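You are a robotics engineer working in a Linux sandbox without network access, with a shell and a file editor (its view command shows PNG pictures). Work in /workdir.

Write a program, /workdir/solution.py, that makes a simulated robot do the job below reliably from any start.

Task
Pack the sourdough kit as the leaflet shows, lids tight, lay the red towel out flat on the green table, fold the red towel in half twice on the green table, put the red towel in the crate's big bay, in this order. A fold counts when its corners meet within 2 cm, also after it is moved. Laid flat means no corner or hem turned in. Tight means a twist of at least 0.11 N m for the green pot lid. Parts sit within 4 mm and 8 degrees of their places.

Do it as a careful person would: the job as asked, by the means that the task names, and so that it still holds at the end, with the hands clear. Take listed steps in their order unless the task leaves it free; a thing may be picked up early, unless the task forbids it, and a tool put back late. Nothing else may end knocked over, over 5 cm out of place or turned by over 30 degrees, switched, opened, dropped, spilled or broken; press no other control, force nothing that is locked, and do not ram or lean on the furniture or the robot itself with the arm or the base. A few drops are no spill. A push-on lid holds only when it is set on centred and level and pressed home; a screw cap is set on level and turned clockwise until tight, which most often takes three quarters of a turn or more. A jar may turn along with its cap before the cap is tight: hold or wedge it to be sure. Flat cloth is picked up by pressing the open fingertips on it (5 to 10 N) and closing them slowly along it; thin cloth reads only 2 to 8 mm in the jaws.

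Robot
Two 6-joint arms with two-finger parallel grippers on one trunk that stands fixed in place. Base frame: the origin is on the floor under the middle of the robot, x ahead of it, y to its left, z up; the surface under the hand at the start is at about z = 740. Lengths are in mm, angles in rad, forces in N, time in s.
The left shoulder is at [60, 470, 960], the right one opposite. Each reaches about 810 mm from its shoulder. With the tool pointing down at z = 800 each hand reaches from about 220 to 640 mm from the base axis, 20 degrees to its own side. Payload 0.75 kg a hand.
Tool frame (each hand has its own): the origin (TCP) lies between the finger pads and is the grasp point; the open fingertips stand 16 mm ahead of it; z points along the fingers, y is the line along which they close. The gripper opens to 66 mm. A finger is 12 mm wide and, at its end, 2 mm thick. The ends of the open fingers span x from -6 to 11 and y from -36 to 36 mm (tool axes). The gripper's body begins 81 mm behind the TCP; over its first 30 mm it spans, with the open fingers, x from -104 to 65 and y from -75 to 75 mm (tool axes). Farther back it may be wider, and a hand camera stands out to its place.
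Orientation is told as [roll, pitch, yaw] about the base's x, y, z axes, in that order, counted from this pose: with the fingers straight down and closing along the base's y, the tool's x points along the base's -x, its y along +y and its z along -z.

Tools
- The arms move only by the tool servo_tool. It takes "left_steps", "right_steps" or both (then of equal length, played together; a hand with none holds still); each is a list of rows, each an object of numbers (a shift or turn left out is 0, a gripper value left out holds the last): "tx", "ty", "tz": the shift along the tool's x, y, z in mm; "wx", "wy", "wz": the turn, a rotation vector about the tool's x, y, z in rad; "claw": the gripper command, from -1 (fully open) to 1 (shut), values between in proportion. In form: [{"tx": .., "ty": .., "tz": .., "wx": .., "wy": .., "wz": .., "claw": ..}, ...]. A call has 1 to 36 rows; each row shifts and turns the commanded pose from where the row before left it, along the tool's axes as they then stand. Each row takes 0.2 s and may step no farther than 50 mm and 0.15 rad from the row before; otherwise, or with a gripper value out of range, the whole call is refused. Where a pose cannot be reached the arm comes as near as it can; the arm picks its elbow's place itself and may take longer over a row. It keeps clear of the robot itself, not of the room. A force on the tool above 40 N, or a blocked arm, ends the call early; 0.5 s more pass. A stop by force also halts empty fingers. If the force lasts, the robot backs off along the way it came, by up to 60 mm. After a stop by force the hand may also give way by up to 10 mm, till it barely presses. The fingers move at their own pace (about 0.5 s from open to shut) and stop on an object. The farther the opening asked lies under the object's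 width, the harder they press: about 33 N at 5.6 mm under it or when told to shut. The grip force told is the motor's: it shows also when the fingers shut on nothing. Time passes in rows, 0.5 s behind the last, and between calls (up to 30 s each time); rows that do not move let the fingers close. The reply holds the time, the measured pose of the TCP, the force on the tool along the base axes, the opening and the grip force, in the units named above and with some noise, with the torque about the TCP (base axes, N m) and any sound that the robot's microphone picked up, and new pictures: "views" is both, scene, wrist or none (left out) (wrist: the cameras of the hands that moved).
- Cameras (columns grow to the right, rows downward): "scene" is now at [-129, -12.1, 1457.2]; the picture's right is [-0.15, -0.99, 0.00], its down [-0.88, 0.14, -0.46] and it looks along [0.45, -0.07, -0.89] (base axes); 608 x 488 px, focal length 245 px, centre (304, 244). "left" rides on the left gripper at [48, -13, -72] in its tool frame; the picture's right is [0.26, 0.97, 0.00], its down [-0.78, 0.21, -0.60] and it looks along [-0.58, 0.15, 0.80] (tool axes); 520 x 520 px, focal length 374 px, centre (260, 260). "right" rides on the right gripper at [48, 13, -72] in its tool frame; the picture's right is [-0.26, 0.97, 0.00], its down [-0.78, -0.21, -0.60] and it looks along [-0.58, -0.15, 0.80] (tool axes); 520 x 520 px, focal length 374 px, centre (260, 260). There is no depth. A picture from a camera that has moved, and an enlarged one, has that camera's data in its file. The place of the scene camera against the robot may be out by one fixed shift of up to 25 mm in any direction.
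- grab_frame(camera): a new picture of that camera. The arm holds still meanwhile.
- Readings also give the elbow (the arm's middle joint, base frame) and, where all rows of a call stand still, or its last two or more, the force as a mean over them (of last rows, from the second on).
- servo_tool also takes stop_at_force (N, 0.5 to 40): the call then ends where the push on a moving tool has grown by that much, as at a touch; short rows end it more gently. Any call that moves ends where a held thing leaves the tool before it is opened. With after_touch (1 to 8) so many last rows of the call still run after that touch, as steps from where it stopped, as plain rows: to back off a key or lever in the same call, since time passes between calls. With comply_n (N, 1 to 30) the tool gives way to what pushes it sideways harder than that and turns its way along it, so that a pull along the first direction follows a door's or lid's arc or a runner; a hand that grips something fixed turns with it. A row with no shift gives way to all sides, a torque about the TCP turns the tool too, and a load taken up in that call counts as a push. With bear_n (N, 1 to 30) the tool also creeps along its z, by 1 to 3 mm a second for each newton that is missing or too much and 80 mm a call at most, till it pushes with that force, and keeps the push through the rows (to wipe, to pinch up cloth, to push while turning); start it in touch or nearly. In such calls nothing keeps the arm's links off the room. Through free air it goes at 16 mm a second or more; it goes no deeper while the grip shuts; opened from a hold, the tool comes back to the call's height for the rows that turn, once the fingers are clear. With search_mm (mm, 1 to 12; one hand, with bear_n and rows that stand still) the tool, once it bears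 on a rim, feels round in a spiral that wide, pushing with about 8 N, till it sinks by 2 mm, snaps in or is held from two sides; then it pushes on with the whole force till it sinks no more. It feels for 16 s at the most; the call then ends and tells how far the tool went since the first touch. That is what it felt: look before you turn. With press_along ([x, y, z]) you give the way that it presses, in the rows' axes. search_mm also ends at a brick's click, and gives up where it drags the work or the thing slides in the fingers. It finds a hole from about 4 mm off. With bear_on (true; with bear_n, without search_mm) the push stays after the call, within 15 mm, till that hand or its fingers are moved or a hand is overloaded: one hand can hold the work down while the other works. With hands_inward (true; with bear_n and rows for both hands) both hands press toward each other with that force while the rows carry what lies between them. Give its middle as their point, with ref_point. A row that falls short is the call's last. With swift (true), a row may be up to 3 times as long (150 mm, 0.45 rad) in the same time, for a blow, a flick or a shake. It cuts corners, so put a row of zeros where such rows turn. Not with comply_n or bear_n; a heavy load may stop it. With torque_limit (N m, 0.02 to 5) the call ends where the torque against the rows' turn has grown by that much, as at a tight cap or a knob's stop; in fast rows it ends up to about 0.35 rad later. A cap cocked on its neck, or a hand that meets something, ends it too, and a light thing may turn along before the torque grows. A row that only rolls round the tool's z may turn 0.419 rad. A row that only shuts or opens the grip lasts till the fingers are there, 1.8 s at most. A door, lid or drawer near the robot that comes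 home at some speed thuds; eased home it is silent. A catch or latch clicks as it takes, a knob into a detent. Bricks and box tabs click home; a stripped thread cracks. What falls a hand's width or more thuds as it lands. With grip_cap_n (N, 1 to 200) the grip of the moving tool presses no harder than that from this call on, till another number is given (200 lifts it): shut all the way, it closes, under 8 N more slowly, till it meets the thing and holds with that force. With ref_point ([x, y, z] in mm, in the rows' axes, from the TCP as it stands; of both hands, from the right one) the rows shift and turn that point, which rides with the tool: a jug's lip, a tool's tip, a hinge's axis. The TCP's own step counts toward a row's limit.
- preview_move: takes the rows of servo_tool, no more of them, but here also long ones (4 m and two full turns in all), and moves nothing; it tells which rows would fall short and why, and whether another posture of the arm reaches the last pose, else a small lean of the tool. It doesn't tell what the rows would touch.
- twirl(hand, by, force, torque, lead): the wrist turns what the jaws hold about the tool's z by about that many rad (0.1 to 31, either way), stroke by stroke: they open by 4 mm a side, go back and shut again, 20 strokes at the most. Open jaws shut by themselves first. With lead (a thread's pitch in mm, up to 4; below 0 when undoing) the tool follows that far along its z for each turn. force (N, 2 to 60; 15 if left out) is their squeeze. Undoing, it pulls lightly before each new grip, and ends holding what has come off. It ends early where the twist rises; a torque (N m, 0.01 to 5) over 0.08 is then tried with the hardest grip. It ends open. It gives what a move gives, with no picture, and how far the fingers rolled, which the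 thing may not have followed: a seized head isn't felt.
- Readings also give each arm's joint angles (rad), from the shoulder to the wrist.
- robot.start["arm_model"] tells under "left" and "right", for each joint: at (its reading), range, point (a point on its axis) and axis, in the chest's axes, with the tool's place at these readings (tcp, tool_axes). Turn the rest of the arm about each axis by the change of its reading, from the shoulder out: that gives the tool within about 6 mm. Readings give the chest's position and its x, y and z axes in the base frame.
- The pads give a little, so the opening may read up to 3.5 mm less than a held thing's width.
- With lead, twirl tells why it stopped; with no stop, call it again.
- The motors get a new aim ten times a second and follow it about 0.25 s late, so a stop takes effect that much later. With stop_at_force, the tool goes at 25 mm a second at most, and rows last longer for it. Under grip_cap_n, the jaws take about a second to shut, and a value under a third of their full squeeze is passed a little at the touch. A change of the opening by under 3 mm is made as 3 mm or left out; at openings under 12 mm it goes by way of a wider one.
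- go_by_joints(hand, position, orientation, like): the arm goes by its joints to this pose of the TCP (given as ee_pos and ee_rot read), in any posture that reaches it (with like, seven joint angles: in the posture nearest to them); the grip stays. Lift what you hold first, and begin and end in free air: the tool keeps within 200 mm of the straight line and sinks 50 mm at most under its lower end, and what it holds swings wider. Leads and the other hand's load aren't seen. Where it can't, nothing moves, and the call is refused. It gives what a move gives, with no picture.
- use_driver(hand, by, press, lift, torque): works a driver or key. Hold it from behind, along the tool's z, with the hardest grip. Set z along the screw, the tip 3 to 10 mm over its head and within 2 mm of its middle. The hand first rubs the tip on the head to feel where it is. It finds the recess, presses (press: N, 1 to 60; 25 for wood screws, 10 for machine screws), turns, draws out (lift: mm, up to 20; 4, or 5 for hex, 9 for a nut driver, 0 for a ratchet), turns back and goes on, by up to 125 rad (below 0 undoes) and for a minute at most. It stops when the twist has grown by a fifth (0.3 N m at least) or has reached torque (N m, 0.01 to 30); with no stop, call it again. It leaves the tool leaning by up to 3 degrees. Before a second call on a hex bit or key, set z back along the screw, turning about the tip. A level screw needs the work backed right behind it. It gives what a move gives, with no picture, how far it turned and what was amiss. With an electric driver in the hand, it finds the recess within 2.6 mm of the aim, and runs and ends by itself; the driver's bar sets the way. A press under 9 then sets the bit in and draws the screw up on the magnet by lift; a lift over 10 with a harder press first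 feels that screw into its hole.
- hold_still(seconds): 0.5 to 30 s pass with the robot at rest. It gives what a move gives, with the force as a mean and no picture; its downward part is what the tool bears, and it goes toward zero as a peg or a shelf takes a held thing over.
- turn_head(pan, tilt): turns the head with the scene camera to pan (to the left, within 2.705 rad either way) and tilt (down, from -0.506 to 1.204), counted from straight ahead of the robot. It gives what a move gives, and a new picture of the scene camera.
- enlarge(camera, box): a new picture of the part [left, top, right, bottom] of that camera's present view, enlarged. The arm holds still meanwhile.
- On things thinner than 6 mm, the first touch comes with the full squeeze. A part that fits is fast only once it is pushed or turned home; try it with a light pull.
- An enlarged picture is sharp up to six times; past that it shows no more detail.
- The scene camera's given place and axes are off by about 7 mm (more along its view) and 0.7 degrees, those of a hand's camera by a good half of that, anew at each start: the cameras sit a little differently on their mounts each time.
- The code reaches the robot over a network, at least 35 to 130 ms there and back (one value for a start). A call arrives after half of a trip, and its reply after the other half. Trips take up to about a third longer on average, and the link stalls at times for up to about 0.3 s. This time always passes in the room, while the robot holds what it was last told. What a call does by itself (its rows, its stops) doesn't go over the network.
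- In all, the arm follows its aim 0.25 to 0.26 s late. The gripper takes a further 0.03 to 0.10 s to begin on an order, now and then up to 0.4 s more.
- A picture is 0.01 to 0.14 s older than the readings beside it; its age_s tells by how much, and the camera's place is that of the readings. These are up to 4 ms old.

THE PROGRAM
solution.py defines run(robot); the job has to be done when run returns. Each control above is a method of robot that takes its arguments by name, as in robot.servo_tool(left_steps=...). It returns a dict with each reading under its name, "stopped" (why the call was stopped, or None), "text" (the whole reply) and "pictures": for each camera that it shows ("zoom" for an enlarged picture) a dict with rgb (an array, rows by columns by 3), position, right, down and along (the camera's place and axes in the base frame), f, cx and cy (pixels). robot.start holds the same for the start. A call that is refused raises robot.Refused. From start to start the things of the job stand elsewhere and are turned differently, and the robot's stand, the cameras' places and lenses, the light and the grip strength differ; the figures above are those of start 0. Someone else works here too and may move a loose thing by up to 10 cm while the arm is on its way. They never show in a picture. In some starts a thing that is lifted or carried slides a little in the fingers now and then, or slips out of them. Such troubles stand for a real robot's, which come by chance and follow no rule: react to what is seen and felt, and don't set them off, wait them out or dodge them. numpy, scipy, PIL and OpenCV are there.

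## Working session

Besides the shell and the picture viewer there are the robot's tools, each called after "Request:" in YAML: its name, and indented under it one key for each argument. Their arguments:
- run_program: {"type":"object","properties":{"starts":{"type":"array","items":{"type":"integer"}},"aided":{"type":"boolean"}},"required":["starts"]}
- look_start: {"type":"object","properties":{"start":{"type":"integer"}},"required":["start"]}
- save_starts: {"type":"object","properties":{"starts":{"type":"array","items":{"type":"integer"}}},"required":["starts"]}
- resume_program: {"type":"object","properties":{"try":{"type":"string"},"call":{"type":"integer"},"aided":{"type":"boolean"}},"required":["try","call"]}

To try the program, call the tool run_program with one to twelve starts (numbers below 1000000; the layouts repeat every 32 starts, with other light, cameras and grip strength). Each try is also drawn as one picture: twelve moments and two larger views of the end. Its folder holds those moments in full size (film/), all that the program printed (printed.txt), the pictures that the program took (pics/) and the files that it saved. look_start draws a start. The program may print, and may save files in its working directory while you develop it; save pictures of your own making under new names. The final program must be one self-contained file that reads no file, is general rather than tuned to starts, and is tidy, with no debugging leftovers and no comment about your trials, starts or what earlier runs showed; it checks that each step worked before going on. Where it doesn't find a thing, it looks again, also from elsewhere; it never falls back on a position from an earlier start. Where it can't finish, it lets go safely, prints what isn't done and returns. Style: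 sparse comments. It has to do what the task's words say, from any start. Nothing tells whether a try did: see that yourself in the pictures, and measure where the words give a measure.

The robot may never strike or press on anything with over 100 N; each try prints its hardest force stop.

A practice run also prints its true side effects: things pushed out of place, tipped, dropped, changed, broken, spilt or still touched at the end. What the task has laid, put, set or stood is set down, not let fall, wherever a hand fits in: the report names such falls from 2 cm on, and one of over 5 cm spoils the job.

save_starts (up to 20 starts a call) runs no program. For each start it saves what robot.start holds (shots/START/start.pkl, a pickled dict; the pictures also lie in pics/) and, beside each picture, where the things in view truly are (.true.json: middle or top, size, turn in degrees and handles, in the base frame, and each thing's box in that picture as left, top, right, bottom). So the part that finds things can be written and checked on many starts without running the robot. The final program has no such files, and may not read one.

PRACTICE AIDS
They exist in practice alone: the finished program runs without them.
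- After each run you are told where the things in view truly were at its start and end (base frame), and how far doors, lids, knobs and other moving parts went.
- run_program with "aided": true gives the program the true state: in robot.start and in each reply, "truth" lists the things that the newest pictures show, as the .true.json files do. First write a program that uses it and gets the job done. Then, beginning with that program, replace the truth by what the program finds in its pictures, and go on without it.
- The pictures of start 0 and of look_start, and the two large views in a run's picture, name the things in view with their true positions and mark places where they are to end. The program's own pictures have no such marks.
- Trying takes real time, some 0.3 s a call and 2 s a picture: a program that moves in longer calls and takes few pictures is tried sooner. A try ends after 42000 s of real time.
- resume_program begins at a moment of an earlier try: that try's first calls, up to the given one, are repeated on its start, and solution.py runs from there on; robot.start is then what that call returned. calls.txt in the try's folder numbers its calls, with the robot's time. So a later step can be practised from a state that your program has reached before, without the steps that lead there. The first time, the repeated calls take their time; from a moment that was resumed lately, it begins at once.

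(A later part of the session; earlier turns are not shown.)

```bash
cd /workdir && cat src/75_fold.py
```

```text
# ---------------------------------------------------------------- handling the towel

GAPE = 50.0
ONE_LAYER, TWO_LAYERS = 0.8, 4.0  # the least widths of fresh pinches
Grasp = collections.namedtuple('Grasp', 'point way play')  # the fingers close along way, give or take play degrees


def tip_grasp(tip):
    """A pinch with the outer fingertip just inside the tip; at a true corner it closes across the long hem."""
    if tip.hem is None:
        return Grasp(tip.point - (GAPE / 2 + 10) * tip.out, -tip.out, 40 if tip.angle < 75 * DEG else 90)
    side = -np.sqrt(2) * tip.out - tip.hem
    way = unit(side + 0.18 * tip.hem)
    return Grasp(tip.point + 14 * tip.hem + 6 * side + GAPE / 2 * way, way, 20)


def limb(arm, T):
    """Points of the hand and the forearm."""
    q = arm.joints(T)
    elbow = arm.shoulder + spin(q[0] * Z) @ spin(q[1] * Y) @ UPPER
    core = np.vstack([np.linspace(carry(T, -110 * Z), wrist(T), 4), np.linspace(wrist(T), elbow, 10)])
    return np.vstack([carry(T, hand_points(GAPE))] + [core + 35 * way for way in (X, Y, Z, -X, -Y, -Z)])


class Hands:
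    """Pinches, carries and lets go of cloth."""

    def __init__(self, rig, scene):
        self.rig, self.scene = rig, scene
        self.holding = []  # the latest last

    def span(self):
        return norm(self.holding[0].tip - self.holding[-1].tip)

    def move(self, *legs, speed=210.0, rest=0):
        arrived = self.rig.go(*legs, speed=speed, rest=rest, touching=len(legs[0]) > 1)
        log('  moved', arrived, [(arm.side, arm.miss(T), arm.width, int(180 - tilt(T) / DEG), self.rig.reply[arm.side + '_ft_force']) for arm, T in legs[-1].items()])  #DBG
        if not arrived:
            self.jaws(self.holding, [0])
        if any(arm.width < ONE_LAYER for arm in self.holding):
            raise Trouble('the towel slipped out of the fingers')
        if not arrived:
            self.rig.go(legs[-1], speed=speed / 2)

    def jaws(self, arms, widths, shifts=None):
        """Takes the fingers through the widths while the hands shift evenly; tells whether they got to the end."""
        rows = {arm: [{'claw': float(1 - 2 * width / OPEN)} for width in widths] for arm in arms}
        for arm, shift in (shifts or {}).items():
            path = [shifted(arm.aim, (k + 1) / len(widths) * shift) for k in range(len(widths)) if shift.any()]
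            for row, step in zip(rows[arm], arm.rows(path)):
                row.update(step)
        return self.rig.play(rows)

    def bear(self, poses, force):
        self.rig.follow({arm: arm.path(shifted(T, 8 * Z), 90) + arm.path(arm.pressing(force, T), 70, shifted(T, 8 * Z))
                         for arm, T in poses.items()}, touching=True)

    def approach(self, poses, gape):
        self.jaws(poses, [gape])
        Relief(self.scene, 'towel').travel({arm: shifted(T, 40 * Z) for arm, T in poses.items()}, 0)

    def level(self):
        """Touches the table with each fingertip, to learn at which roll both bear alike."""
        relief, poses, heights = Relief(self.scene), {}, []
        for arm in self.rig.arms:
            spots = [pose([x, arm.sign * y, TABLE], downward(-arm.sign * 60 * DEG)) @ pose(-TIP)
                     for x in range(350, 540, 30) for y in range(120, 440, 30) if abs(arm.sign * y - self.scene.table.foot[1]) < 540]
            poses[arm] = min(spots, key=lambda T: relief.cost(arm, shifted(T, Z), hand_points(OPEN)))
        self.jaws(poses, [OPEN])
        relief.travel({arm: shifted(T, 20 * Z) for arm, T in poses.items()}, 0)
        for side in (1, -1):
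            tip = TIP + side * (OPEN / 2 + 2) * Y
            self.bear({arm: T @ pose(tip, spin(side * 3 * DEG * X)) @ pose(-tip) for arm, T in poses.items()}, 9)
            heights.append([carry(arm.tool, tip)[2] for arm in poses])
        for arm, roll in zip(poses, np.subtract(*heights) / (OPEN + 4)):
            log('level', arm.side, '%.2f' % (roll / DEG), heights, arm.tip)  #DBG
            arm.correct_roll(roll * (abs(roll) < 1.5 * DEG))
        self.withdraw(poses, [130 * Z])

    def pinch(self, poses, ways, gape=GAPE):
        """The outer fingertips gather the cloth along the ways, or with no way both do; returns how thick it felt."""
        shut = {arm: shifted(T, gape / 2 * ways[arm]) for arm, T in poses.items()}
        for _ in range(3):
            self.bear({arm: shifted(T, -gape / 2 * ways[arm]) for arm, T in shut.items()}, 9)
            if self.jaws(poses, np.linspace(gape, 0, 2 + int(gape / 5))[1:], {arm: gape / 2 * ways[arm] for arm in poses}):
                break
            gape = max(arm.width for arm in poses)
        else:
            self.jaws(poses, [0])
        widths = np.array([arm.width for arm in poses])
        for arm, T in shut.items(): log('pinch', arm.side, carry(T, TIP), 'lean %.0f' % (180 - tilt(T) / DEG), arm.miss(T), arm.width, gape)  #DBG
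        self.rig.go({arm: shifted(T, 12 * Z) for arm, T in shut.items()}, speed=50)
        self.holding += poses
        return widths

    def smooth_out(self, poses, ways, gape=GAPE):
        """Opens the fingers while they bear down, the outer ones against the ways, which spreads the pleats again."""
        self.bear(poses, 6)
        self.jaws(poses, np.linspace(12, gape, 6), {arm: -(gape / 2 + 4) * way for arm, way in ways.items()})
        log('  smoothed', [(arm.side, arm.miss(T), arm.width) for arm, T in poses.items()])  #DBG
        self.withdraw(poses)

    def slip_off(self, way, pleat=25):
        """Opens the fingers a little and goes on that way, so that a pleat of that height falls forward."""
        self.jaws(self.holding, (14, 24))
        self.withdraw(self.holding, (pleat * (0.55 * way + 0.24 * Z), (pleat / 2 + 17) * way + 45 * Z))

    def let_go(self, arms):
        """Lowers what these hands hold, and opens them there."""
        relief, goals = Relief(self.scene, 'towel'), {}
        for arm in set(arms) & set(self.holding):
            room = -relief.depths(carry(arm.tool, hand_points(GAPE)))[2]
            if room > 30:
                goals[arm] = reaching(arm, arm.tip - (room - 15) * Z, arm.tool[:3, :3])
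        if goals:
            self.rig.go(goals)
        self.jaws(arms, [GAPE])
        self.withdraw(arms)

    def withdraw(self, arms, steps=(20 * Z,)):
        self.holding = [arm for arm in self.holding if arm not in arms]
        legs = [{arm: shifted(arm.tool, step) for arm in arms} for step in steps]
        self.rig.go(*legs, {arm: T @ pose(-40 * Z) for arm, T in legs[-1].items()}, speed=130)
        self.rig.park(arms)

    def recover(self):
        """Takes away the hands that hold nothing."""
        self.holding = [arm for arm in self.holding if arm.width > ONE_LAYER]
        empty = [arm for arm in self.rig.arms if arm not in self.holding]
        if empty:
            self.let_go(empty)


class Drape:
    """The towel as both hands hold it on a line, with cloth that long hanging from them.

    The line is given by its middle and by the bearing across it, away from the robot."""

    def __init__(self, hands, length, edge=0, splay=-90 * DEG, roll=0.0, thickness=ONE_LAYER):
        self.hands, self.arms, self.thickness = hands, hands.rig.arms, thickness
        self.length, self.drop, self.edge, self.splay, self.roll = length, length + 12, edge, splay, roll
        self.middle = self.angle = self.span = None

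    def poses(self, middle, angle, wider=0):
        """Close together the hands lean apart, the far-reaching one more. At the far edge they lean off the leaflet."""
        crowded, aside = np.interp(self.span, (170, 290), (1, 0)), np.clip(middle[1] / 20, -9, 9)
        along, poses = heading(angle + np.pi / 2), {}
        for arm in self.arms:
            yaw = angle + arm.sign * self.splay
            R = spin(-self.roll * along) @ downward(yaw, max(crowded * (26 - arm.sign * aside), 22 * (self.edge == FAR)) * DEG)
            poses[arm] = reaching(arm, middle + arm.sign * (self.span / 2 + wider) * along, R,
                                  toward=yaw if self.edge == FAR else None)
        return poses

    def ways(self):
        return {arm: self.edge * heading(self.angle - self.edge * arm.sign * (np.pi / 2 - abs(self.splay))) for arm in self.arms}

    def approach(self, left, right):
        self.middle, self.span = np.r_[(left + right)[:2] / 2, TABLE + 2], max(norm(left - right), 130)
        self.angle = bearing(np.cross(left - right, Z))
        self.hands.approach(self.poses(self.middle + 30 * Z, self.angle, 30 * (self.span < 250)), GAPE)

    def pick_up(self):
        poses, ways = self.poses(self.middle, self.angle), self.ways()
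        self.hands.move({arm: shifted(T, 35 * Z) for arm, T in poses.items()}, speed=120)
        held = (self.hands.pinch(poses, ways) > self.thickness).all()
        left, right = (carry(poses[arm], TIP) + GAPE / 2 * ways[arm] for arm in self.arms)
        self.middle, self.span = (left + right) / 2 + 12 * Z, norm(left - right)
        if held:
            self.span *= 1.022
            self.sweep(self.middle, self.angle, *[(0.3 * z * self.edge, z) for z in (70, self.drop + 40)])
        else:
            self.smooth_out()
        return held

    def sweep(self, origin, angle, *offsets, speed=150, rest=0):
        """Takes the line through places given by how far they lie behind and above the origin."""
        legs = []
        for behind, above in offsets:
            middle = origin + behind * heading(angle) + above * Z
            count = int(max(norm(middle - self.middle) / (0.2 * speed), abs(angle - self.angle) / 0.09)) + 2
            legs += list(map(self.poses, np.linspace(self.middle, middle, count), np.linspace(self.angle, angle, count)))[1:]
            self.middle, self.angle = middle, angle
        self.hands.move(*legs, speed=240, rest=rest)

    def comb(self):
        """Draws the hanging cloth over the edge of the plate, so that all its hems curl away from the robot."""
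        drop, back = self.drop, 10 * np.sqrt(self.drop - 25)
        snap(self.hands.rig, 'lifted')  #DBG
        self.sweep(np.array([PLATE[0], 0, PLATE[1]]), 0, (50, drop - 55), (-back, drop - 50), (20 - back, drop + 15), (90, drop + 15))

    def lay(self, end, angle, lead, edge=NEAR):
        """Lays the cloth down toward the end, where that edge is to be. It lands too far off by lead and is drawn up."""
        drop = self.drop
        landing = np.array([(drop + lead - 22, drop + 55), (drop + lead, drop + 40), (drop + lead, drop + 7), (drop - 50, drop - 25),
                            (.45 * drop, .63 * drop), (.18 * drop, .33 * drop), (15, 26), (0, 14)]) * (edge, 1)
        self.sweep(end, angle, landing[0])
        self.sweep(end, angle, *landing[1:3], speed=100, rest=2)
        snap(self.hands.rig, 'hung')  #DBG
        self.sweep(end, angle, *landing[3:], speed=120)
        snap(self.hands.rig, 'laid')  #DBG

    def smooth_out(self):
        self.span -= 4
        self.hands.smooth_out(self.poses(self.middle - 12 * Z, self.angle), self.ways())


class Folder:
    """Works in a lane of the table to the left of the crate; its origin is the middle of the flat towel's near hem."""

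    def __init__(self, rig, scene):
        self.rig, self.scene, self.hands = rig, scene, Hands(rig, scene)
        self.rounds = iter(range(36))

    @property
    def origin(self):
        crate = carry(self.scene.crate.T, CRATE_CORNERS)[:, 1].max()
        return np.array([max(self.scene.table.foot[0] - 340, 268), np.clip(crate + 245, 30, 120), TABLE])

    def picture(self):
        lane = self.origin + [[-25, -400, 0], [-25, 400, 0], [480, 0, 0]]
        return self.rig.overview(np.vstack([lane, GRID[self.scene.towel > 0]]), 1040)

    def look(self, height=2):
        return Outline(self.picture(), TABLE + height)

    def pinching(self, arm, grasp, relief):
        """The cost and the tool pose of the best way to make that pinch."""
        others = [cKDTree(limb(other, other.tool)) for other in self.hands.holding if other is not arm]
        options = []
        for half, off in itertools.product((-90, 90), range(-grasp.play, grasp.play + 1, 10)):
            yaw = bearing(grasp.way) + (half + off) * DEG
            for least in (0, 14, 28):
                T = reaching(arm, grasp.point, downward(yaw), least, yaw)
                cost = relief.cost(arm, shifted(T, 6 * Z), hand_points(GAPE), 35) / 3 + abs(off) + (180 - tilt(T) / DEG) / 2
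                cramped = any(arm.strain(shifted(T, side * OPEN / 2 * T[:3, 1] - 12 * Z)) > 0.95 for side in (1, -1))
                if cost < np.inf and not cramped and all(other.query(limb(arm, T))[0].min() > 20 for other in others):
                    options.append((cost + 15 * abs(wrap(yaw - arm.radial(grasp.point))), T))
                    break
        return min(options, key=first, default=(np.inf, None))

    def pinch(self, plan):
        """Pinches the towel where plan(outline) says, farther in after each miss."""
        relief = Relief(self.scene, 'towel')
        for gape in (GAPE, GAPE + 8, OPEN):
            poses, ways = {}, {}
            for arm, grasp in plan(self.look()).items():
                point = grasp.point + 0.7 * (gape - GAPE) * grasp.way
                cost, poses[arm] = self.pinching(arm, grasp._replace(point=point), relief)
                if cost == np.inf:
                    raise Trouble('the towel cannot be reached')
                ways[arm] = poses[arm][:3, 1] * np.sign(poses[arm][:3, 1] @ grasp.way)
            self.hands.approach(poses, gape)
            if self.hands.pinch(poses, ways, gape).min() > ONE_LAYER:
                return
            self.hands.let_go(poses)
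        raise Trouble('the fingers miss the towel')

    def first_grip(self, outline):
        """The handiest tip."""
        relief = Relief(self.scene, 'towel')
        tips = sorted(outline.tips, key=lambda tip: tip.angle)[:3]
        tips += [outline.extreme(way)._replace(angle=np.pi, hem=None) for way in (Y, -Y, -X)]
        tips += [Tip(outline.points.mean(0) - 35 * X, -X, 2 * np.pi, None)]
        _, arm, tip = min(((self.pinching(arm, tip_grasp(tip), relief)[0] / 3 + tip.angle / DEG + 30 * (tip.hem is None)
                            + 100 * (tip.point[0] < 265), arm, tip) for arm in self.rig.arms for tip in tips), key=first)
        return {arm: tip_grasp(tip)}

    def regrip(self, outline):
        """A hand takes the trailing corner on its side: the free hand, or else the one with the older grip.

        Where the towel hangs by a diagonal, that hand holds on toward which the corner's long hem runs."""
        holding = self.hands.holding
        arm, keeper = sorted(self.rig.arms, key=lambda arm: arm is holding[-1])
        if arm in holding:
            if outline.lies_open():
                return self.hands.let_go(self.rig.arms)
            if self.hands.span() > LONG:
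                hems = {arm: outline.trailing(arm).hem for arm in (arm, keeper)}
                arm = next((arm for arm, hem in hems.items() if hem is not None and hem[1] * arm.sign < 0), arm)
            self.hands.let_go([arm])
            if outline.area < 0.38:
                return
        self.pinch(lambda outline: {arm: tip_grasp(outline.trailing(arm))})

    def hanging(self, x, ys, z, least=0):
        return {arm: reaching(arm, np.array([x, y, TABLE + max(z, 15)]), downward(-arm.sign * 50 * DEG), least)
                for arm, y in ys.items()}

    def stretch(self):
        """Moves the hands apart till the towel holds them back; returns their places across the lane."""
        middle, span = self.origin[1], max(self.hands.span(), 200)
        while span < 520:
            self.hands.move(self.hanging(430, {arm: middle + arm.sign * span / 2 for arm in self.rig.arms}, 420))
            if self.hands.span() < span - 8:
                break
            span += 20
        log('span', span, self.hands.span())  #DBG
        return {arm: middle + arm.sign * (self.hands.span() / 2 + 1) for arm in self.rig.arms}

    def hanging_length(self):
        outline, top = self.look(), self.hands.holding[0].tip
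        eye, lowest = outline.view.eye, outline.extreme(-X).point
        bottom = eye + (lowest - eye) * (top[0] - 8 - eye[0]) / (lowest[0] - eye[0])
        log('length', top[2] - bottom[2], top)  #DBG
        return np.clip(top[2] - bottom[2], 150, 490)

    def trail(self):
        """Lets the towel hang and draws it away over the table, so that its lowest part trails toward the robot."""
        holding, self.scene.towel[:] = self.hands.holding, 0
        top = max(arm.tip[2] for arm in holding) + 60
        self.hands.move({arm: reaching(arm, np.r_[arm.tip[:2], top], arm.tool[:3, :3]) for arm in holding})
        if len(holding) == 1:
            lanes = [{holding[0]: holding[0].sign * y} for y in (70, 0, 0, 40, 130)]
            self.hands.move(self.hanging(390, lanes.pop(0), 540), rest=3)
        else:
            lanes = [self.stretch()] * 4
        length = self.hanging_length()
        self.hands.move(self.hanging(232, lanes[0], length + 35), rest=3)
        self.hands.move(*[self.hanging(x, ys, length + z, 24)
                          for (x, z), ys in zip(((240, 15), (410, -65), (583, -290)), lanes[1:])], speed=160)

    def lift(self, drape, plan, height=2):
        """Lifts the towel by the two points that plan(outline, deeper) gives, farther in after each miss."""
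        for deeper in (0, 2, 4, 6):
            outline = self.look(height)
            drape.approach(*plan(outline, deeper))
            if outline.has_moved(self.picture()):
                log('MOVED')  #DBG
                self.rig.park()
            elif drape.pick_up():
                return drape
        raise Trouble('the fingers miss the towel')

    def spread(self, outline, held, edge):
        """Lifts the towel by the corners of one edge and lays it out so that they form that or the other edge."""
        def plan(outline, deeper):
            left, right = (tip.point for tip in outline.ends(held))
            along = (26 + deeper) * unit(left - right)
            return np.array([left - along, right + along]) + held * np.cross(along, Z)

        depth = SHORT if held == edge else np.clip(outline.sides[1::2].max(), SHORT - 50, SHORT)
        drape = self.lift(Drape(self.hands, depth - 44, held, held * 45 * DEG), plan)
        if edge == NEAR:
            drape.comb()
        drape.lay(self.origin + (44 if edge == NEAR else depth - 44) * X, 0, 5, edge)
        drape.smooth_out()

    def iron(self, outline, corners, height=2):
        """Strokes flat a corner for each hand: the inner fingertip pins the cloth, the outer one skims over it."""
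        relief, poses, ways = Relief(self.scene, 'towel'), {}, {}
        for arm, corner in zip(self.rig.arms, outline.corners[corners]):
            way = unit(outline.corners.mean(0) - corner)
            inside = np.clip(norm(outline.points - corner, axis=1).min() + 44, 56, 90)
            cost, T = self.pinching(arm, Grasp(corner + (inside - 35) * way, way, 30), relief)
            if cost < np.inf:
                ways[arm] = way = unit(T[:3, 1] * (T[:3, 1] @ way))
                poses[arm] = pose(corner + inside * way, spin(3 * DEG * np.cross(Z, way)) @ T[:3, :3]) @ pose(-TIP)
        if poses:
            self.hands.approach(poses, 0)
            self.hands.smooth_out(poses, ways, 62)
        return self.look(height)

    def neaten(self, outline):
        """Lays the open towel out toward and away from the robot in turn; tells whether it got flat.

        A corner that ironing does not bring out is tucked under, so the towel is then turned over."""
        corners, turned = {NEAR: [3, 0], FAR: [2, 1]}, 0
        for landed in (NEAR, FAR) * 4:
            if not outline.is_whole(landed) or outline.measures(LONG, SHORT, 22):
                outline = self.iron(outline, corners[landed])
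            if outline.is_whole(landed) and outline.measures(LONG, SHORT, 22):
                outline = self.iron(outline, corners[-landed])
            turned = 0 if outline.is_whole(landed) else turned + 1
            log('NEATEN', landed, outline.is_whole(landed), outline.is_whole(-landed), outline.is_flat())  #DBG
            if outline.is_flat() or turned > 2 or outline.area < 0.55:
                break
            self.spread(outline, -landed if turned else landed, landed)
            outline = self.look()
        return outline.is_flat()

    def flatten(self):
        for _ in self.rounds:
            try:
                outline = self.look()
                if self.hands.holding:
                    self.regrip(outline)
                elif outline.lies_open() and self.neaten(outline):
                    return
                else:
                    self.pinch(self.first_grip)
            except Trouble as trouble:
                log('TROUBLE', trouble)  #DBG
                self.hands.recover()
                if not self.hands.holding:
                    self.scene.survey()
            while self.hands.holding:
                try:
                    self.trail()
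                    break
                except Trouble as trouble:
                    log('TROUBLE', trouble)  #DBG
                    self.hands.let_go(sorted(self.hands.holding, key=lambda arm: arm.width)[:1])
        raise Trouble('the towel does not lie flat')

    def halve(self, drape, sides, margins, spine, angle):
        """Lifts the towel by the middles of two sides, so that both halves hang, and lays them down together."""
        def plan(outline, deeper):
            left, right = outline.middles()[sides]
            along = unit(left - right)
            return np.array([left - (margins[0] + deeper) * along, right + margins[1] * along]) + 2.5 * np.cross(along, Z)

        self.lift(drape, plan, 3).comb()
        drape.lay(spine + GAPE / 2 * heading(angle), angle, 5)
        self.hands.slip_off(-heading(angle))
        return self.look(4)

    def fold_lengthwise(self):
        """Leaves the doubled towel aslant, so that each hand reaches the middle of one long side."""
        x = max(self.origin[0] + 65, 355)
        outline = self.halve(Drape(self.hands, (SHORT - GAPE) / 2), [3, 1], (18, 18), np.array([x, 1.3 * x - 376, TABLE]), 25 * DEG)
        outline = self.iron(outline, [2, 1], 4)
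        log('fold1', np.int32(outline.stripe_depths(*outline.corners[[1, 2]])))  #DBG
        if not outline.measures(LONG, SHORT / 2, 22):
            raise Trouble('the first fold is uneven')

    def fold_across(self):
        drape = Drape(self.hands, (LONG - GAPE) / 2, thickness=(TWO_LAYERS, ONE_LAYER))
        outline = self.halve(drape, [2, 0], (26, 12), np.array([max(self.origin[0] + 15, 310), 145, TABLE]), -15 * DEG)
        if not self.iron(outline, [2], 8).measures(SHORT / 2, LONG / 2, 22):
            raise Trouble('the second fold is uneven')

    def stow(self):
        """Takes the folded towel by the pleat of its last fold and draws it into the bay over the far wall."""
        def plan(outline, deeper):
            left, right = outline.corners[[3, 0]]
            along = unit(left - right)
            return np.array([left - 26 * along, right + 16 * along]) + deeper * np.cross(along, Z)

        crate = self.scene.crate
        angle = bearing(crate.T[:3, 0])
        drape = self.lift(Drape(self.hands, (LONG - GAPE) / 2 - 4, NEAR, roll=5 * DEG), plan, 10)
        drape.lay(carry(crate.T, Crate.BAY) - (drape.length - LONG / 4) * heading(angle), angle, 30)
        self.hands.slip_off(-heading(angle))
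        self.scene.survey()
        outline = self.iron(self.look(10), [2], 12)
        if (np.abs(carry(inverse(crate.T), outline.points) - Crate.BAY) > 133).any() or not outline.measures(SHORT / 2, LONG / 2, 28):
            raise Trouble('the towel does not lie folded in the bay')
```

```bash
cd /workdir && cat src/10_geom.py src/30_kin.py src/40_rig.py src/90_run.py
```

```text
"""Packs the sourdough kit, lays out and folds the red towel and puts it in the crate's bay."""
import collections
import contextlib
import itertools

import cv2
import numpy as np
from scipy import ndimage, stats
from scipy.spatial import cKDTree
from scipy.spatial.transform import Rotation

TABLE = 740.0
DEG = np.pi / 180
X, Y, Z = np.eye(3)
norm = np.linalg.norm


class Trouble(Exception):
    """A step did not work."""


# ---------------------------------------------------------------- geometry

def first(option):
    return option[0]


def spin(vector):
    return cv2.Rodrigues(np.asarray(vector, float))[0]


def pose(p=(0, 0, 0), R=np.eye(3)):
    T = np.eye(4)
    T[:3, :3], T[:3, 3] = R, p
    return T


def standing(xy, yaw=0.0, z=TABLE):
    return pose([xy[0], xy[1], z], spin(yaw * Z))


def inverse(T):
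    return pose(-T[:3, :3].T @ T[:3, 3], T[:3, :3].T)


def carry(T, points):
    return np.asarray(points, float) @ T[:3, :3].T + T[:3, 3]


def shifted(T, by):
    return pose(T[:3, 3] + by, T[:3, :3])


def nudged(T, twist):
    return pose(T[:3, 3] + twist[:3], spin(twist[3:]) @ T[:3, :3])


def gap(A, B):
    return np.r_[B[:3, 3] - A[:3, 3], Rotation.from_matrix(B[:3, :3] @ A[:3, :3].T).as_rotvec()]


def unit(v):
    v = np.asarray(v, float)
    return v / (norm(v, axis=-1, keepdims=True) + 1e-12)


def wrap(angle):
    return (angle + np.pi) % (2 * np.pi) - np.pi


def bearing(v):
    return np.arctan2(v[1], v[0])


def heading(angle):
    return np.array([np.cos(angle), np.sin(angle), 0.0])


def tilt(T):
    return np.arccos(np.clip(T[2, 2], -1, 1))


def settled(T, place):
    """The pose at that place, turned about its z as nearly like T as can be."""
    return place @ pose(R=spin(bearing(T[:3, 0] @ place[:3, :3]) * Z))


def spread(*sigmas):
    """Covariance of a twist from three deviations in mm and three in degrees."""
    return np.diag((np.array(sigmas, float) * [1, 1, 1, DEG, DEG, DEG] + 1e-5) ** 2)


def downward(yaw, lean=0.0):
    """Tool axes with the fingers pointing down, leaning toward the bearing yaw."""
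    return spin(yaw * Z) @ spin((np.pi - lean) * Y)
# ---------------------------------------------------------------- arm geometry

UPPER = np.array([59.4, 0, 300.0])
LINKS = (0 * Z, UPPER, 300 * Z, 0 * Z, 199.7 * Z, 0 * Z)
AXES = (Z, Y, Y, Z, Y, Z)
REACH = 602.0


def forward(shoulder, q):
    """The tool pose and its Jacobian."""
    p, R, joints = shoulder, np.eye(3), []
    for axis, link, angle in zip(AXES, LINKS, q):
        joints.append((p, R @ axis))
        R = R @ spin(axis * angle)
        p = p + R @ link
    return pose(p, R), np.array([np.r_[np.cross(axis, p - at), axis] for at, axis in joints]).T


def wrist(T):
    return carry(T, -LINKS[4])


def backward(shoulder, T):
    w = wrist(T) - shoulder
    a, b = norm(UPPER), norm(LINKS[2])
    d = min(norm(w), a + b - 0.01)
    rise = np.arccos((a * a + d * d - b * b) / (2 * a * d))
    bend = np.arccos((d * d - a * a - b * b) / (2 * a * b))
    crook = np.arctan2(UPPER[0], UPPER[2])
    q = [bearing(w), np.arctan2(norm(w[:2]), w[2]) - rise - crook, bend + crook]
    R = (spin(q[0] * Z) @ spin((q[1] + q[2]) * Y)).T @ T[:3, :3]
    return np.array(q + [bearing(R[:, 2]), np.arccos(np.clip(R[2, 2], -1, 1)), np.arctan2(R[2, 1], -R[2, 0])])


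def weight_moments(q):
    """Roughly what each joint bears of the arm's weight, in N m."""
    T, J = forward(0 * Z, q)
    hand = J[2] + np.cross(J[3:].T, -110 * T[:3, 2])[:, 2]
    upper, fore = (spin(q[1] * Y) @ UPPER)[0], 300 * np.sin(q[1] + q[2])
    return (-7 * hand + [0, 12 * upper + 4 * fore, 4 * fore, 0, 0, 0]) / 1000
# ---------------------------------------------------------------- the robot

OPEN = 66.0
TIP = np.array([3.4, 0, 15.7])
PAD = np.array([2.6, 0, 11.7])
FIXED = spread(0, 0, 0, 0, 0, 0)
STIFFNESS = np.array([345, 345, 345, 200, 200, 200]) * 1000.0
ROW_KEYS = ('tx', 'ty', 'tz', 'wx', 'wy', 'wz')


class Arm:
    """One arm. Poses are true ones: the errors of its readings are learnt from its camera."""

    def __init__(self, rig, side):
        self.rig, self.side = rig, side
        self.shoulder = np.array(rig.reply['arm_model'][side]['point'][1]) + np.round(rig.reply['chest position'])
        self.sign = np.sign(self.shoulder[1])
        self.errors = np.zeros(18)  # joint zeros, twist of the base, twist of the tool
        self.doubt = np.diag(np.r_[(DEG * np.array([1, .3, .4, 2.5, 2, 2.5])) ** 2,
                                   np.diag(spread(15, 15, 2, .15, .15, .1)), np.diag(spread(.8, .7, .5, .25, .3, .1))])
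        self.mount = inverse(self.reading) @ camera_pose(rig.reply['pictures'][side])
        self.slack = np.zeros(6)
        self.command = pose(self.compensated(self.angles)[:3, 3], downward(0))
        self.bias = np.zeros(6)
        self.aim = self.load = self.hold = None

    @property
    def reading(self):
        R = Rotation.from_euler('xyz', self.rig.reply[self.side + '_ee_rot']).as_matrix()
        return pose(self.rig.reply[self.side + '_ee_pos'], R @ downward(0))

    @property
    def angles(self):
        return backward(self.shoulder, self.reading)

    @property
    def width(self):
        return self.rig.reply[self.side + '_grip_width']

    @property
    def tool(self):
        return self.true(self.angles, self.errors)

    @property
    def tip(self):
        return carry(self.tool, TIP)

    def frames(self, errors):
        return nudged(pose(self.shoulder), errors[6:12]), nudged(pose(), errors[12:])

    def true(self, q, errors):
        base, tool = self.frames(errors)
        return base @ forward(0 * Z, q + errors[:6])[0] @ tool

    def joints(self, T):
        base, tool = self.frames(self.errors)
        return backward(0 * Z, inverse(base) @ T @ inverse(tool)) - self.errors[:6]

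    def strain(self, T):
        """0 where the arm reaches the pose with ease, 1 at its limits."""
        w = wrist(T) - self.shoulder - self.errors[6:9]
        if norm(w) > REACH:
            return (norm(w) - REACH) / 40 + 1
        q = self.joints(T)
        return max(0, (norm(w) - REACH) / 40 + 1, (220 - norm(w[:2])) / 70, (0.55 - q[4]) / 0.33, (q[4] - 1.9) / 0.25,
                   (abs(q[5]) - 2.5) / 0.45, (abs(q[3]) - 2.4) / 0.5, (q[1] - 1.1) / 0.11)

    def radial(self, point):
        return bearing(point[:2] - self.shoulder[:2])

    def compensated(self, q):
        """The command under which the joints come to rest at q, given their sag and friction."""
        load = weight_moments(q)
        friction = np.array([4.0, 3.6 + 1.15 * abs(load[1]), 7.0, 2.2, 1.8, 5.0])
        return forward(self.shoulder, q + (friction * self.slack - 2.9 * load) / 1000)[0]

    def path(self, goal, speed=210.0, start=None, least=1):
        start = self.tool if start is None else start
        qa, qb = self.joints(start), self.joints(goal)
        a, b = start[:3, 3], goal[:3, 3]
        halfway = self.true((qa + qb) / 2, self.errors)
        turn = norm(gap(start, halfway)[3:]) + norm(gap(halfway, goal)[3:])
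        count = int(np.ceil(max(norm(b - a) / (0.2 * speed), turn / 0.11, np.abs(qb - qa).max() / 0.2, least)))
        strides = np.ones(count) if count < 2 else np.r_[0.5, np.ones(count - 1), 0.6, 0.2]
        return [pose(a + s * (b - a), self.true(qa + s * (qb - qa), self.errors)[:3, :3])
                for s in np.cumsum(strides) / strides.sum()]

    def row(self, command):
        step = gap(pose(), inverse(self.command) @ command)
        step /= max(1, norm(step[:3]) / 49.5, norm(step[3:]) / 0.149)
        self.command = self.command @ nudged(pose(), step)
        return dict(zip(ROW_KEYS, map(float, step)))

    def rows(self, path):
        rows, last = [], self.angles
        for T in path:
            q = self.joints(T)
            self.slack = np.clip(self.slack + (q - last) / 0.004, -1, 1)
            rows.append(self.row(nudged(self.compensated(q), self.bias)))
            last = q
        return rows

    def resync(self):
        self.command, self.bias = self.reading, np.zeros(6)

    def go(self, *goals, **options):
        return self.rig.go(*[{self: goal} for goal in goals], **options)

    def miss(self, goal, point=TIP):
        return carry(self.tool, point) - carry(goal, point)

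    def nudge(self, by, point=TIP):
        """A small shift of a point of the tool. The wrist, whose joints stick least, makes most of it."""
        centre = wrist(self.command)
        lever = carry(self.command, point) - centre
        turn = 0.7 * np.cross(lever, by * (1, 1, 0)) / (lever @ lever)
        command = pose(centre + by - np.cross(turn, lever), spin(turn) @ self.command[:3, :3]) @ pose(LINKS[4])
        self.act([self.row(command)])

    def lower(self, goal, point=TIP, stride=3.0, push=6.0, gate=None):
        """Sinks to the goal in short steered steps, or till the command is ahead by push; returns the height left.

        Down to the height gate it sinks slowly unless it is well centred."""
        lag, miss = 0.0, self.miss(goal, point)
        for _ in range(40):
            if miss[2] < 0.7 or lag > push:
                break
            down = min(stride, miss[2] + 0.5)
            if gate is not None and gate + 1 < miss[2] < gate + 7 and norm(miss[:2]) > 1.0:
                down = 1.2
            self.nudge(np.r_[-0.6 * np.clip(miss[:2], -4, 4), -down], point)
            height, miss = miss[2], self.miss(goal, point)
            lag = max(0.85 * lag + down - (height - miss[2]), 0)
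            log('     lower', miss, '%.1f' % lag)  #DBG
        return miss[2]

    def pressing(self, force, start):
        """The command, past the pose start, under which the joints push straight down."""
        q = self.joints(start)
        return self.true(q - force * forward(0 * Z, q)[1][2] / STIFFNESS, self.errors)

    def press(self, force, start):
        return self.rig.follow({self: self.path(self.pressing(force, start), 80, self.aim)}, touching=True)

    def roll(self, angle, step=0.14, **options):
        """Turns the last joint alone."""
        count = int(np.ceil(abs(angle) / step))
        self.command = self.command @ pose(R=spin(angle * Z))
        return self.act([{'wz': float(angle / count)}] * count, **options)

    def grip(self, opening, steps=1, **options):
        claws = 1 - 2 * np.linspace(self.width, opening, steps + 1)[1:] / OPEN
        return self.act([{'claw': float(np.clip(claw, -1, 1))} for claw in claws], **options)

    def check_load(self):
        if self.load and self.width < max(self.load.girth(self.hold) - 12, 0.8):
            part, self.load = self.load, None
            part.T = None
            raise Trouble(f'the {part.name} slipped out of the fingers')

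    def act(self, rows, **options):
        reply = self.rig.call('servo_tool', **{self.side + '_steps': rows}, **options)
        if 'bear_n' in options or reply['stopped']:
            self.resync()
        return reply

    def picture(self):
        """What the hand's camera sees, placed in the tool frame."""
        shot = self.rig.call('grab_frame', camera=self.side)['pictures'][self.side]
        return View(shot['rgb'], self.mount, shot['f'], (shot['cx'], shot['cy']))

    def find_mount(self, views):
        """Places the camera by the outline of the open fingers, against the brightest of all the backgrounds."""
        view = View(np.max([view.rgb for view in views], 0), self.mount, views[0].f, views[0].centre + 0.5)
        fingers = Fingers(self.width)
        slide(view, fingers, [pose()], np.array(list(itertools.product(range(-12, 13), repeat=3))))
        view.T, fingers.T = inverse(fingers.T) @ view.T, pose()
        align(view, {fingers: FIXED}, (), spread(5, 4, 5, .3, .3, .3), (4, 3, 2, 2), self.mount, any_edge=True)
        log('  mount', self.side, '%.2f' % align(view, {fingers: FIXED}, reaches=(2,), any_edge=True)[0][fingers], tw(gap(self.mount, view.T)))  #DBG
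        self.mount = view.T

    def correct_roll(self, angle):
        """The fingers are rolled by that much more about the tool's x than was thought; the camera is not."""
        self.errors[15] += angle
        self.mount = pose(R=spin(-angle * X)) @ self.mount

    def camera_model(self):
        """The camera's pose, and how it changes with the errors."""
        q = self.angles
        T = self.true(q, self.errors) @ self.mount
        return T, np.array([gap(T, self.true(q, self.errors + 1e-5 * e) @ self.mount) for e in np.eye(18)]).T * 1e5


class Rig:
    """The robot: both arms and the scene camera."""

    def __init__(self, robot):
        self.robot, self.reply = robot, robot.start
        self.left, self.right = Arm(self, 'left'), Arm(self, 'right')
        self.arms = self.left, self.right
        self.head, self.sounds = None, ''

    def call(self, name, **arguments):
        try:
            reply = getattr(self.robot, name)(**arguments)
        except self.robot.Refused as refusal:
            for arm in self.arms:
                arm.resync()
            raise Trouble(f'a call was refused: {refusal}') from None
        record(name, arguments, reply)  #DBG
        self.sounds += str(reply.get('heard', ''))
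        if 'left_ee_pos' in reply:
            self.reply = reply
        return reply

    def play(self, rows, **options):
        """Plays the arms' rows together; tells whether they ran to their end."""
        reply = self.call('servo_tool', **{arm.side + '_steps': rows[arm] for arm in rows}, **options)
        if reply['stopped'] or any('out of reach' in key for key in reply):
            for arm in rows:
                arm.resync()
            return False
        return True

    def follow(self, paths, rest=0, touching=False, **options):
        count = max(map(len, paths.values())) + rest
        for arm, path in paths.items():
            arm.aim = path[-1]
        rows = {arm: arm.rows(path + path[-1:] * (count - len(path))) for arm, path in paths.items()}
        if not all(self.play({arm: rows[arm][at:at + 36] for arm in paths}, **options) for at in range(0, count, 36)):
            return False
        if not touching:
            for arm in paths:
                arm.bias = gap(arm.compensated(arm.angles), arm.command)
        return True

    def go(self, *legs, speed=210.0, **options):
        """Moves the arms in step through the legs, each of which gives a pose for every arm that moves."""
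        paths = {arm: [arm.tool] for arm in legs[0]}
        for leg in legs:
            count = max(len(arm.path(goal, speed, paths[arm][-1])) for arm, goal in leg.items())
            for arm, goal in leg.items():
                paths[arm] += arm.path(goal, speed, paths[arm][-1], max(count - 2, 1))
        return self.follow({arm: path[1:] for arm, path in paths.items()}, **options)

    def park(self, arms=None):
        paths = {}
        for arm in arms or self.arms:
            goal = pose([290, arm.sign * 620, 1000], downward(0))
            if norm(gap(arm.tool, goal)[:3]) > 40:
                raised = shifted(arm.tool, max(900 - arm.tool[2, 3], 0) * Z)
                paths[arm] = arm.path(raised) + arm.path(goal, start=raised)
        if paths:
            self.follow(paths)

    def face(self, pan, tilt):
        self.call('turn_head', pan=pan, tilt=tilt)
        self.call('hold_still', seconds=0.5)
        shot = self.call('grab_frame', camera='scene')['pictures']['scene']
        self.head = View(shot['rgb'], camera_pose(shot), shot['f'], (shot['cx'], shot['cy']))

    def overview(self, points, f):
        """An enlarged scene picture of focal length f, tiled so as to cover the points."""
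        size = self.head.size
        pixels = np.clip(self.head.project(points), 0, size)
        tile = size * self.head.f / f
        counts = np.minimum(np.ceil(np.ptp(pixels, axis=0) / tile - 0.02), size // tile).astype(int)
        corner = np.clip((pixels.min(0) + pixels.max(0) - counts * tile) / 2, 0, size - counts * tile)
        shots = [[self.call('enlarge', camera='scene', box=np.r_[corner + tile * (i, j), corner + tile * (i + 1, j + 1)]
                            .tolist())['pictures']['zoom'] for i in range(counts[0])] for j in range(counts[1])]
        shot = shots[0][0]
        return View(np.vstack([np.hstack([shot['rgb'] for shot in row]) for row in shots]),
                    self.head.T, shot['f'], (shot['cx'], shot['cy']))
# ---------------------------------------------------------------- the job

def put_towel_away(scene, packer, folder):
    """Begins again with laying the towel out whenever a later step comes out wrong."""
    with contextlib.suppress(Trouble):
        packer.set_rest_aside()
    for tries_left in reversed(range(5)):
        try:
            packer.push_crate_aside()
            checkpoint(scene, 'aside')  #DBG
            folder.hands.level()
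            folder.flatten()
            checkpoint(scene, 'flat')  #DBG
            folder.fold_lengthwise()
            checkpoint(scene, 'fold1')  #DBG
            folder.fold_across()
            checkpoint(scene, 'fold2')  #DBG
            scene.survey()
            packer.fetch_crate()
            checkpoint(scene, 'fetched')  #DBG
            return folder.stow()
        except Trouble:
            log('TOWEL TROUBLE', _sys.exc_info()[1])  #DBG
            folder.hands.let_go(scene.rig.arms)
            scene.survey()
            if not tries_left:
                raise


def run(robot):
    rig = Rig(robot)
    scene = Scene(rig)
    packer, folder = Packer(rig, scene), Folder(rig, scene)
    undone = 'the kit is not packed, and the towel is not folded and put away'
    try:
        scene.survey()
        gauge(scene)  #DBG
        scene.calibrate()
        packer.pack()
        checkpoint(scene, 'packed')  #DBG
        undone = 'the towel is not folded and put away'
        put_towel_away(scene, packer, folder)
        print('Done: the kit is packed, and the folded towel lies in the bay.')
    except Trouble as trouble:
        print(f'Not done: {undone} ({trouble}).')
    try:
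        packer.let_go()
        packer.put_rest_back()
    except Trouble as trouble:
        print(f'Not done: tidying up ({trouble}).')
```

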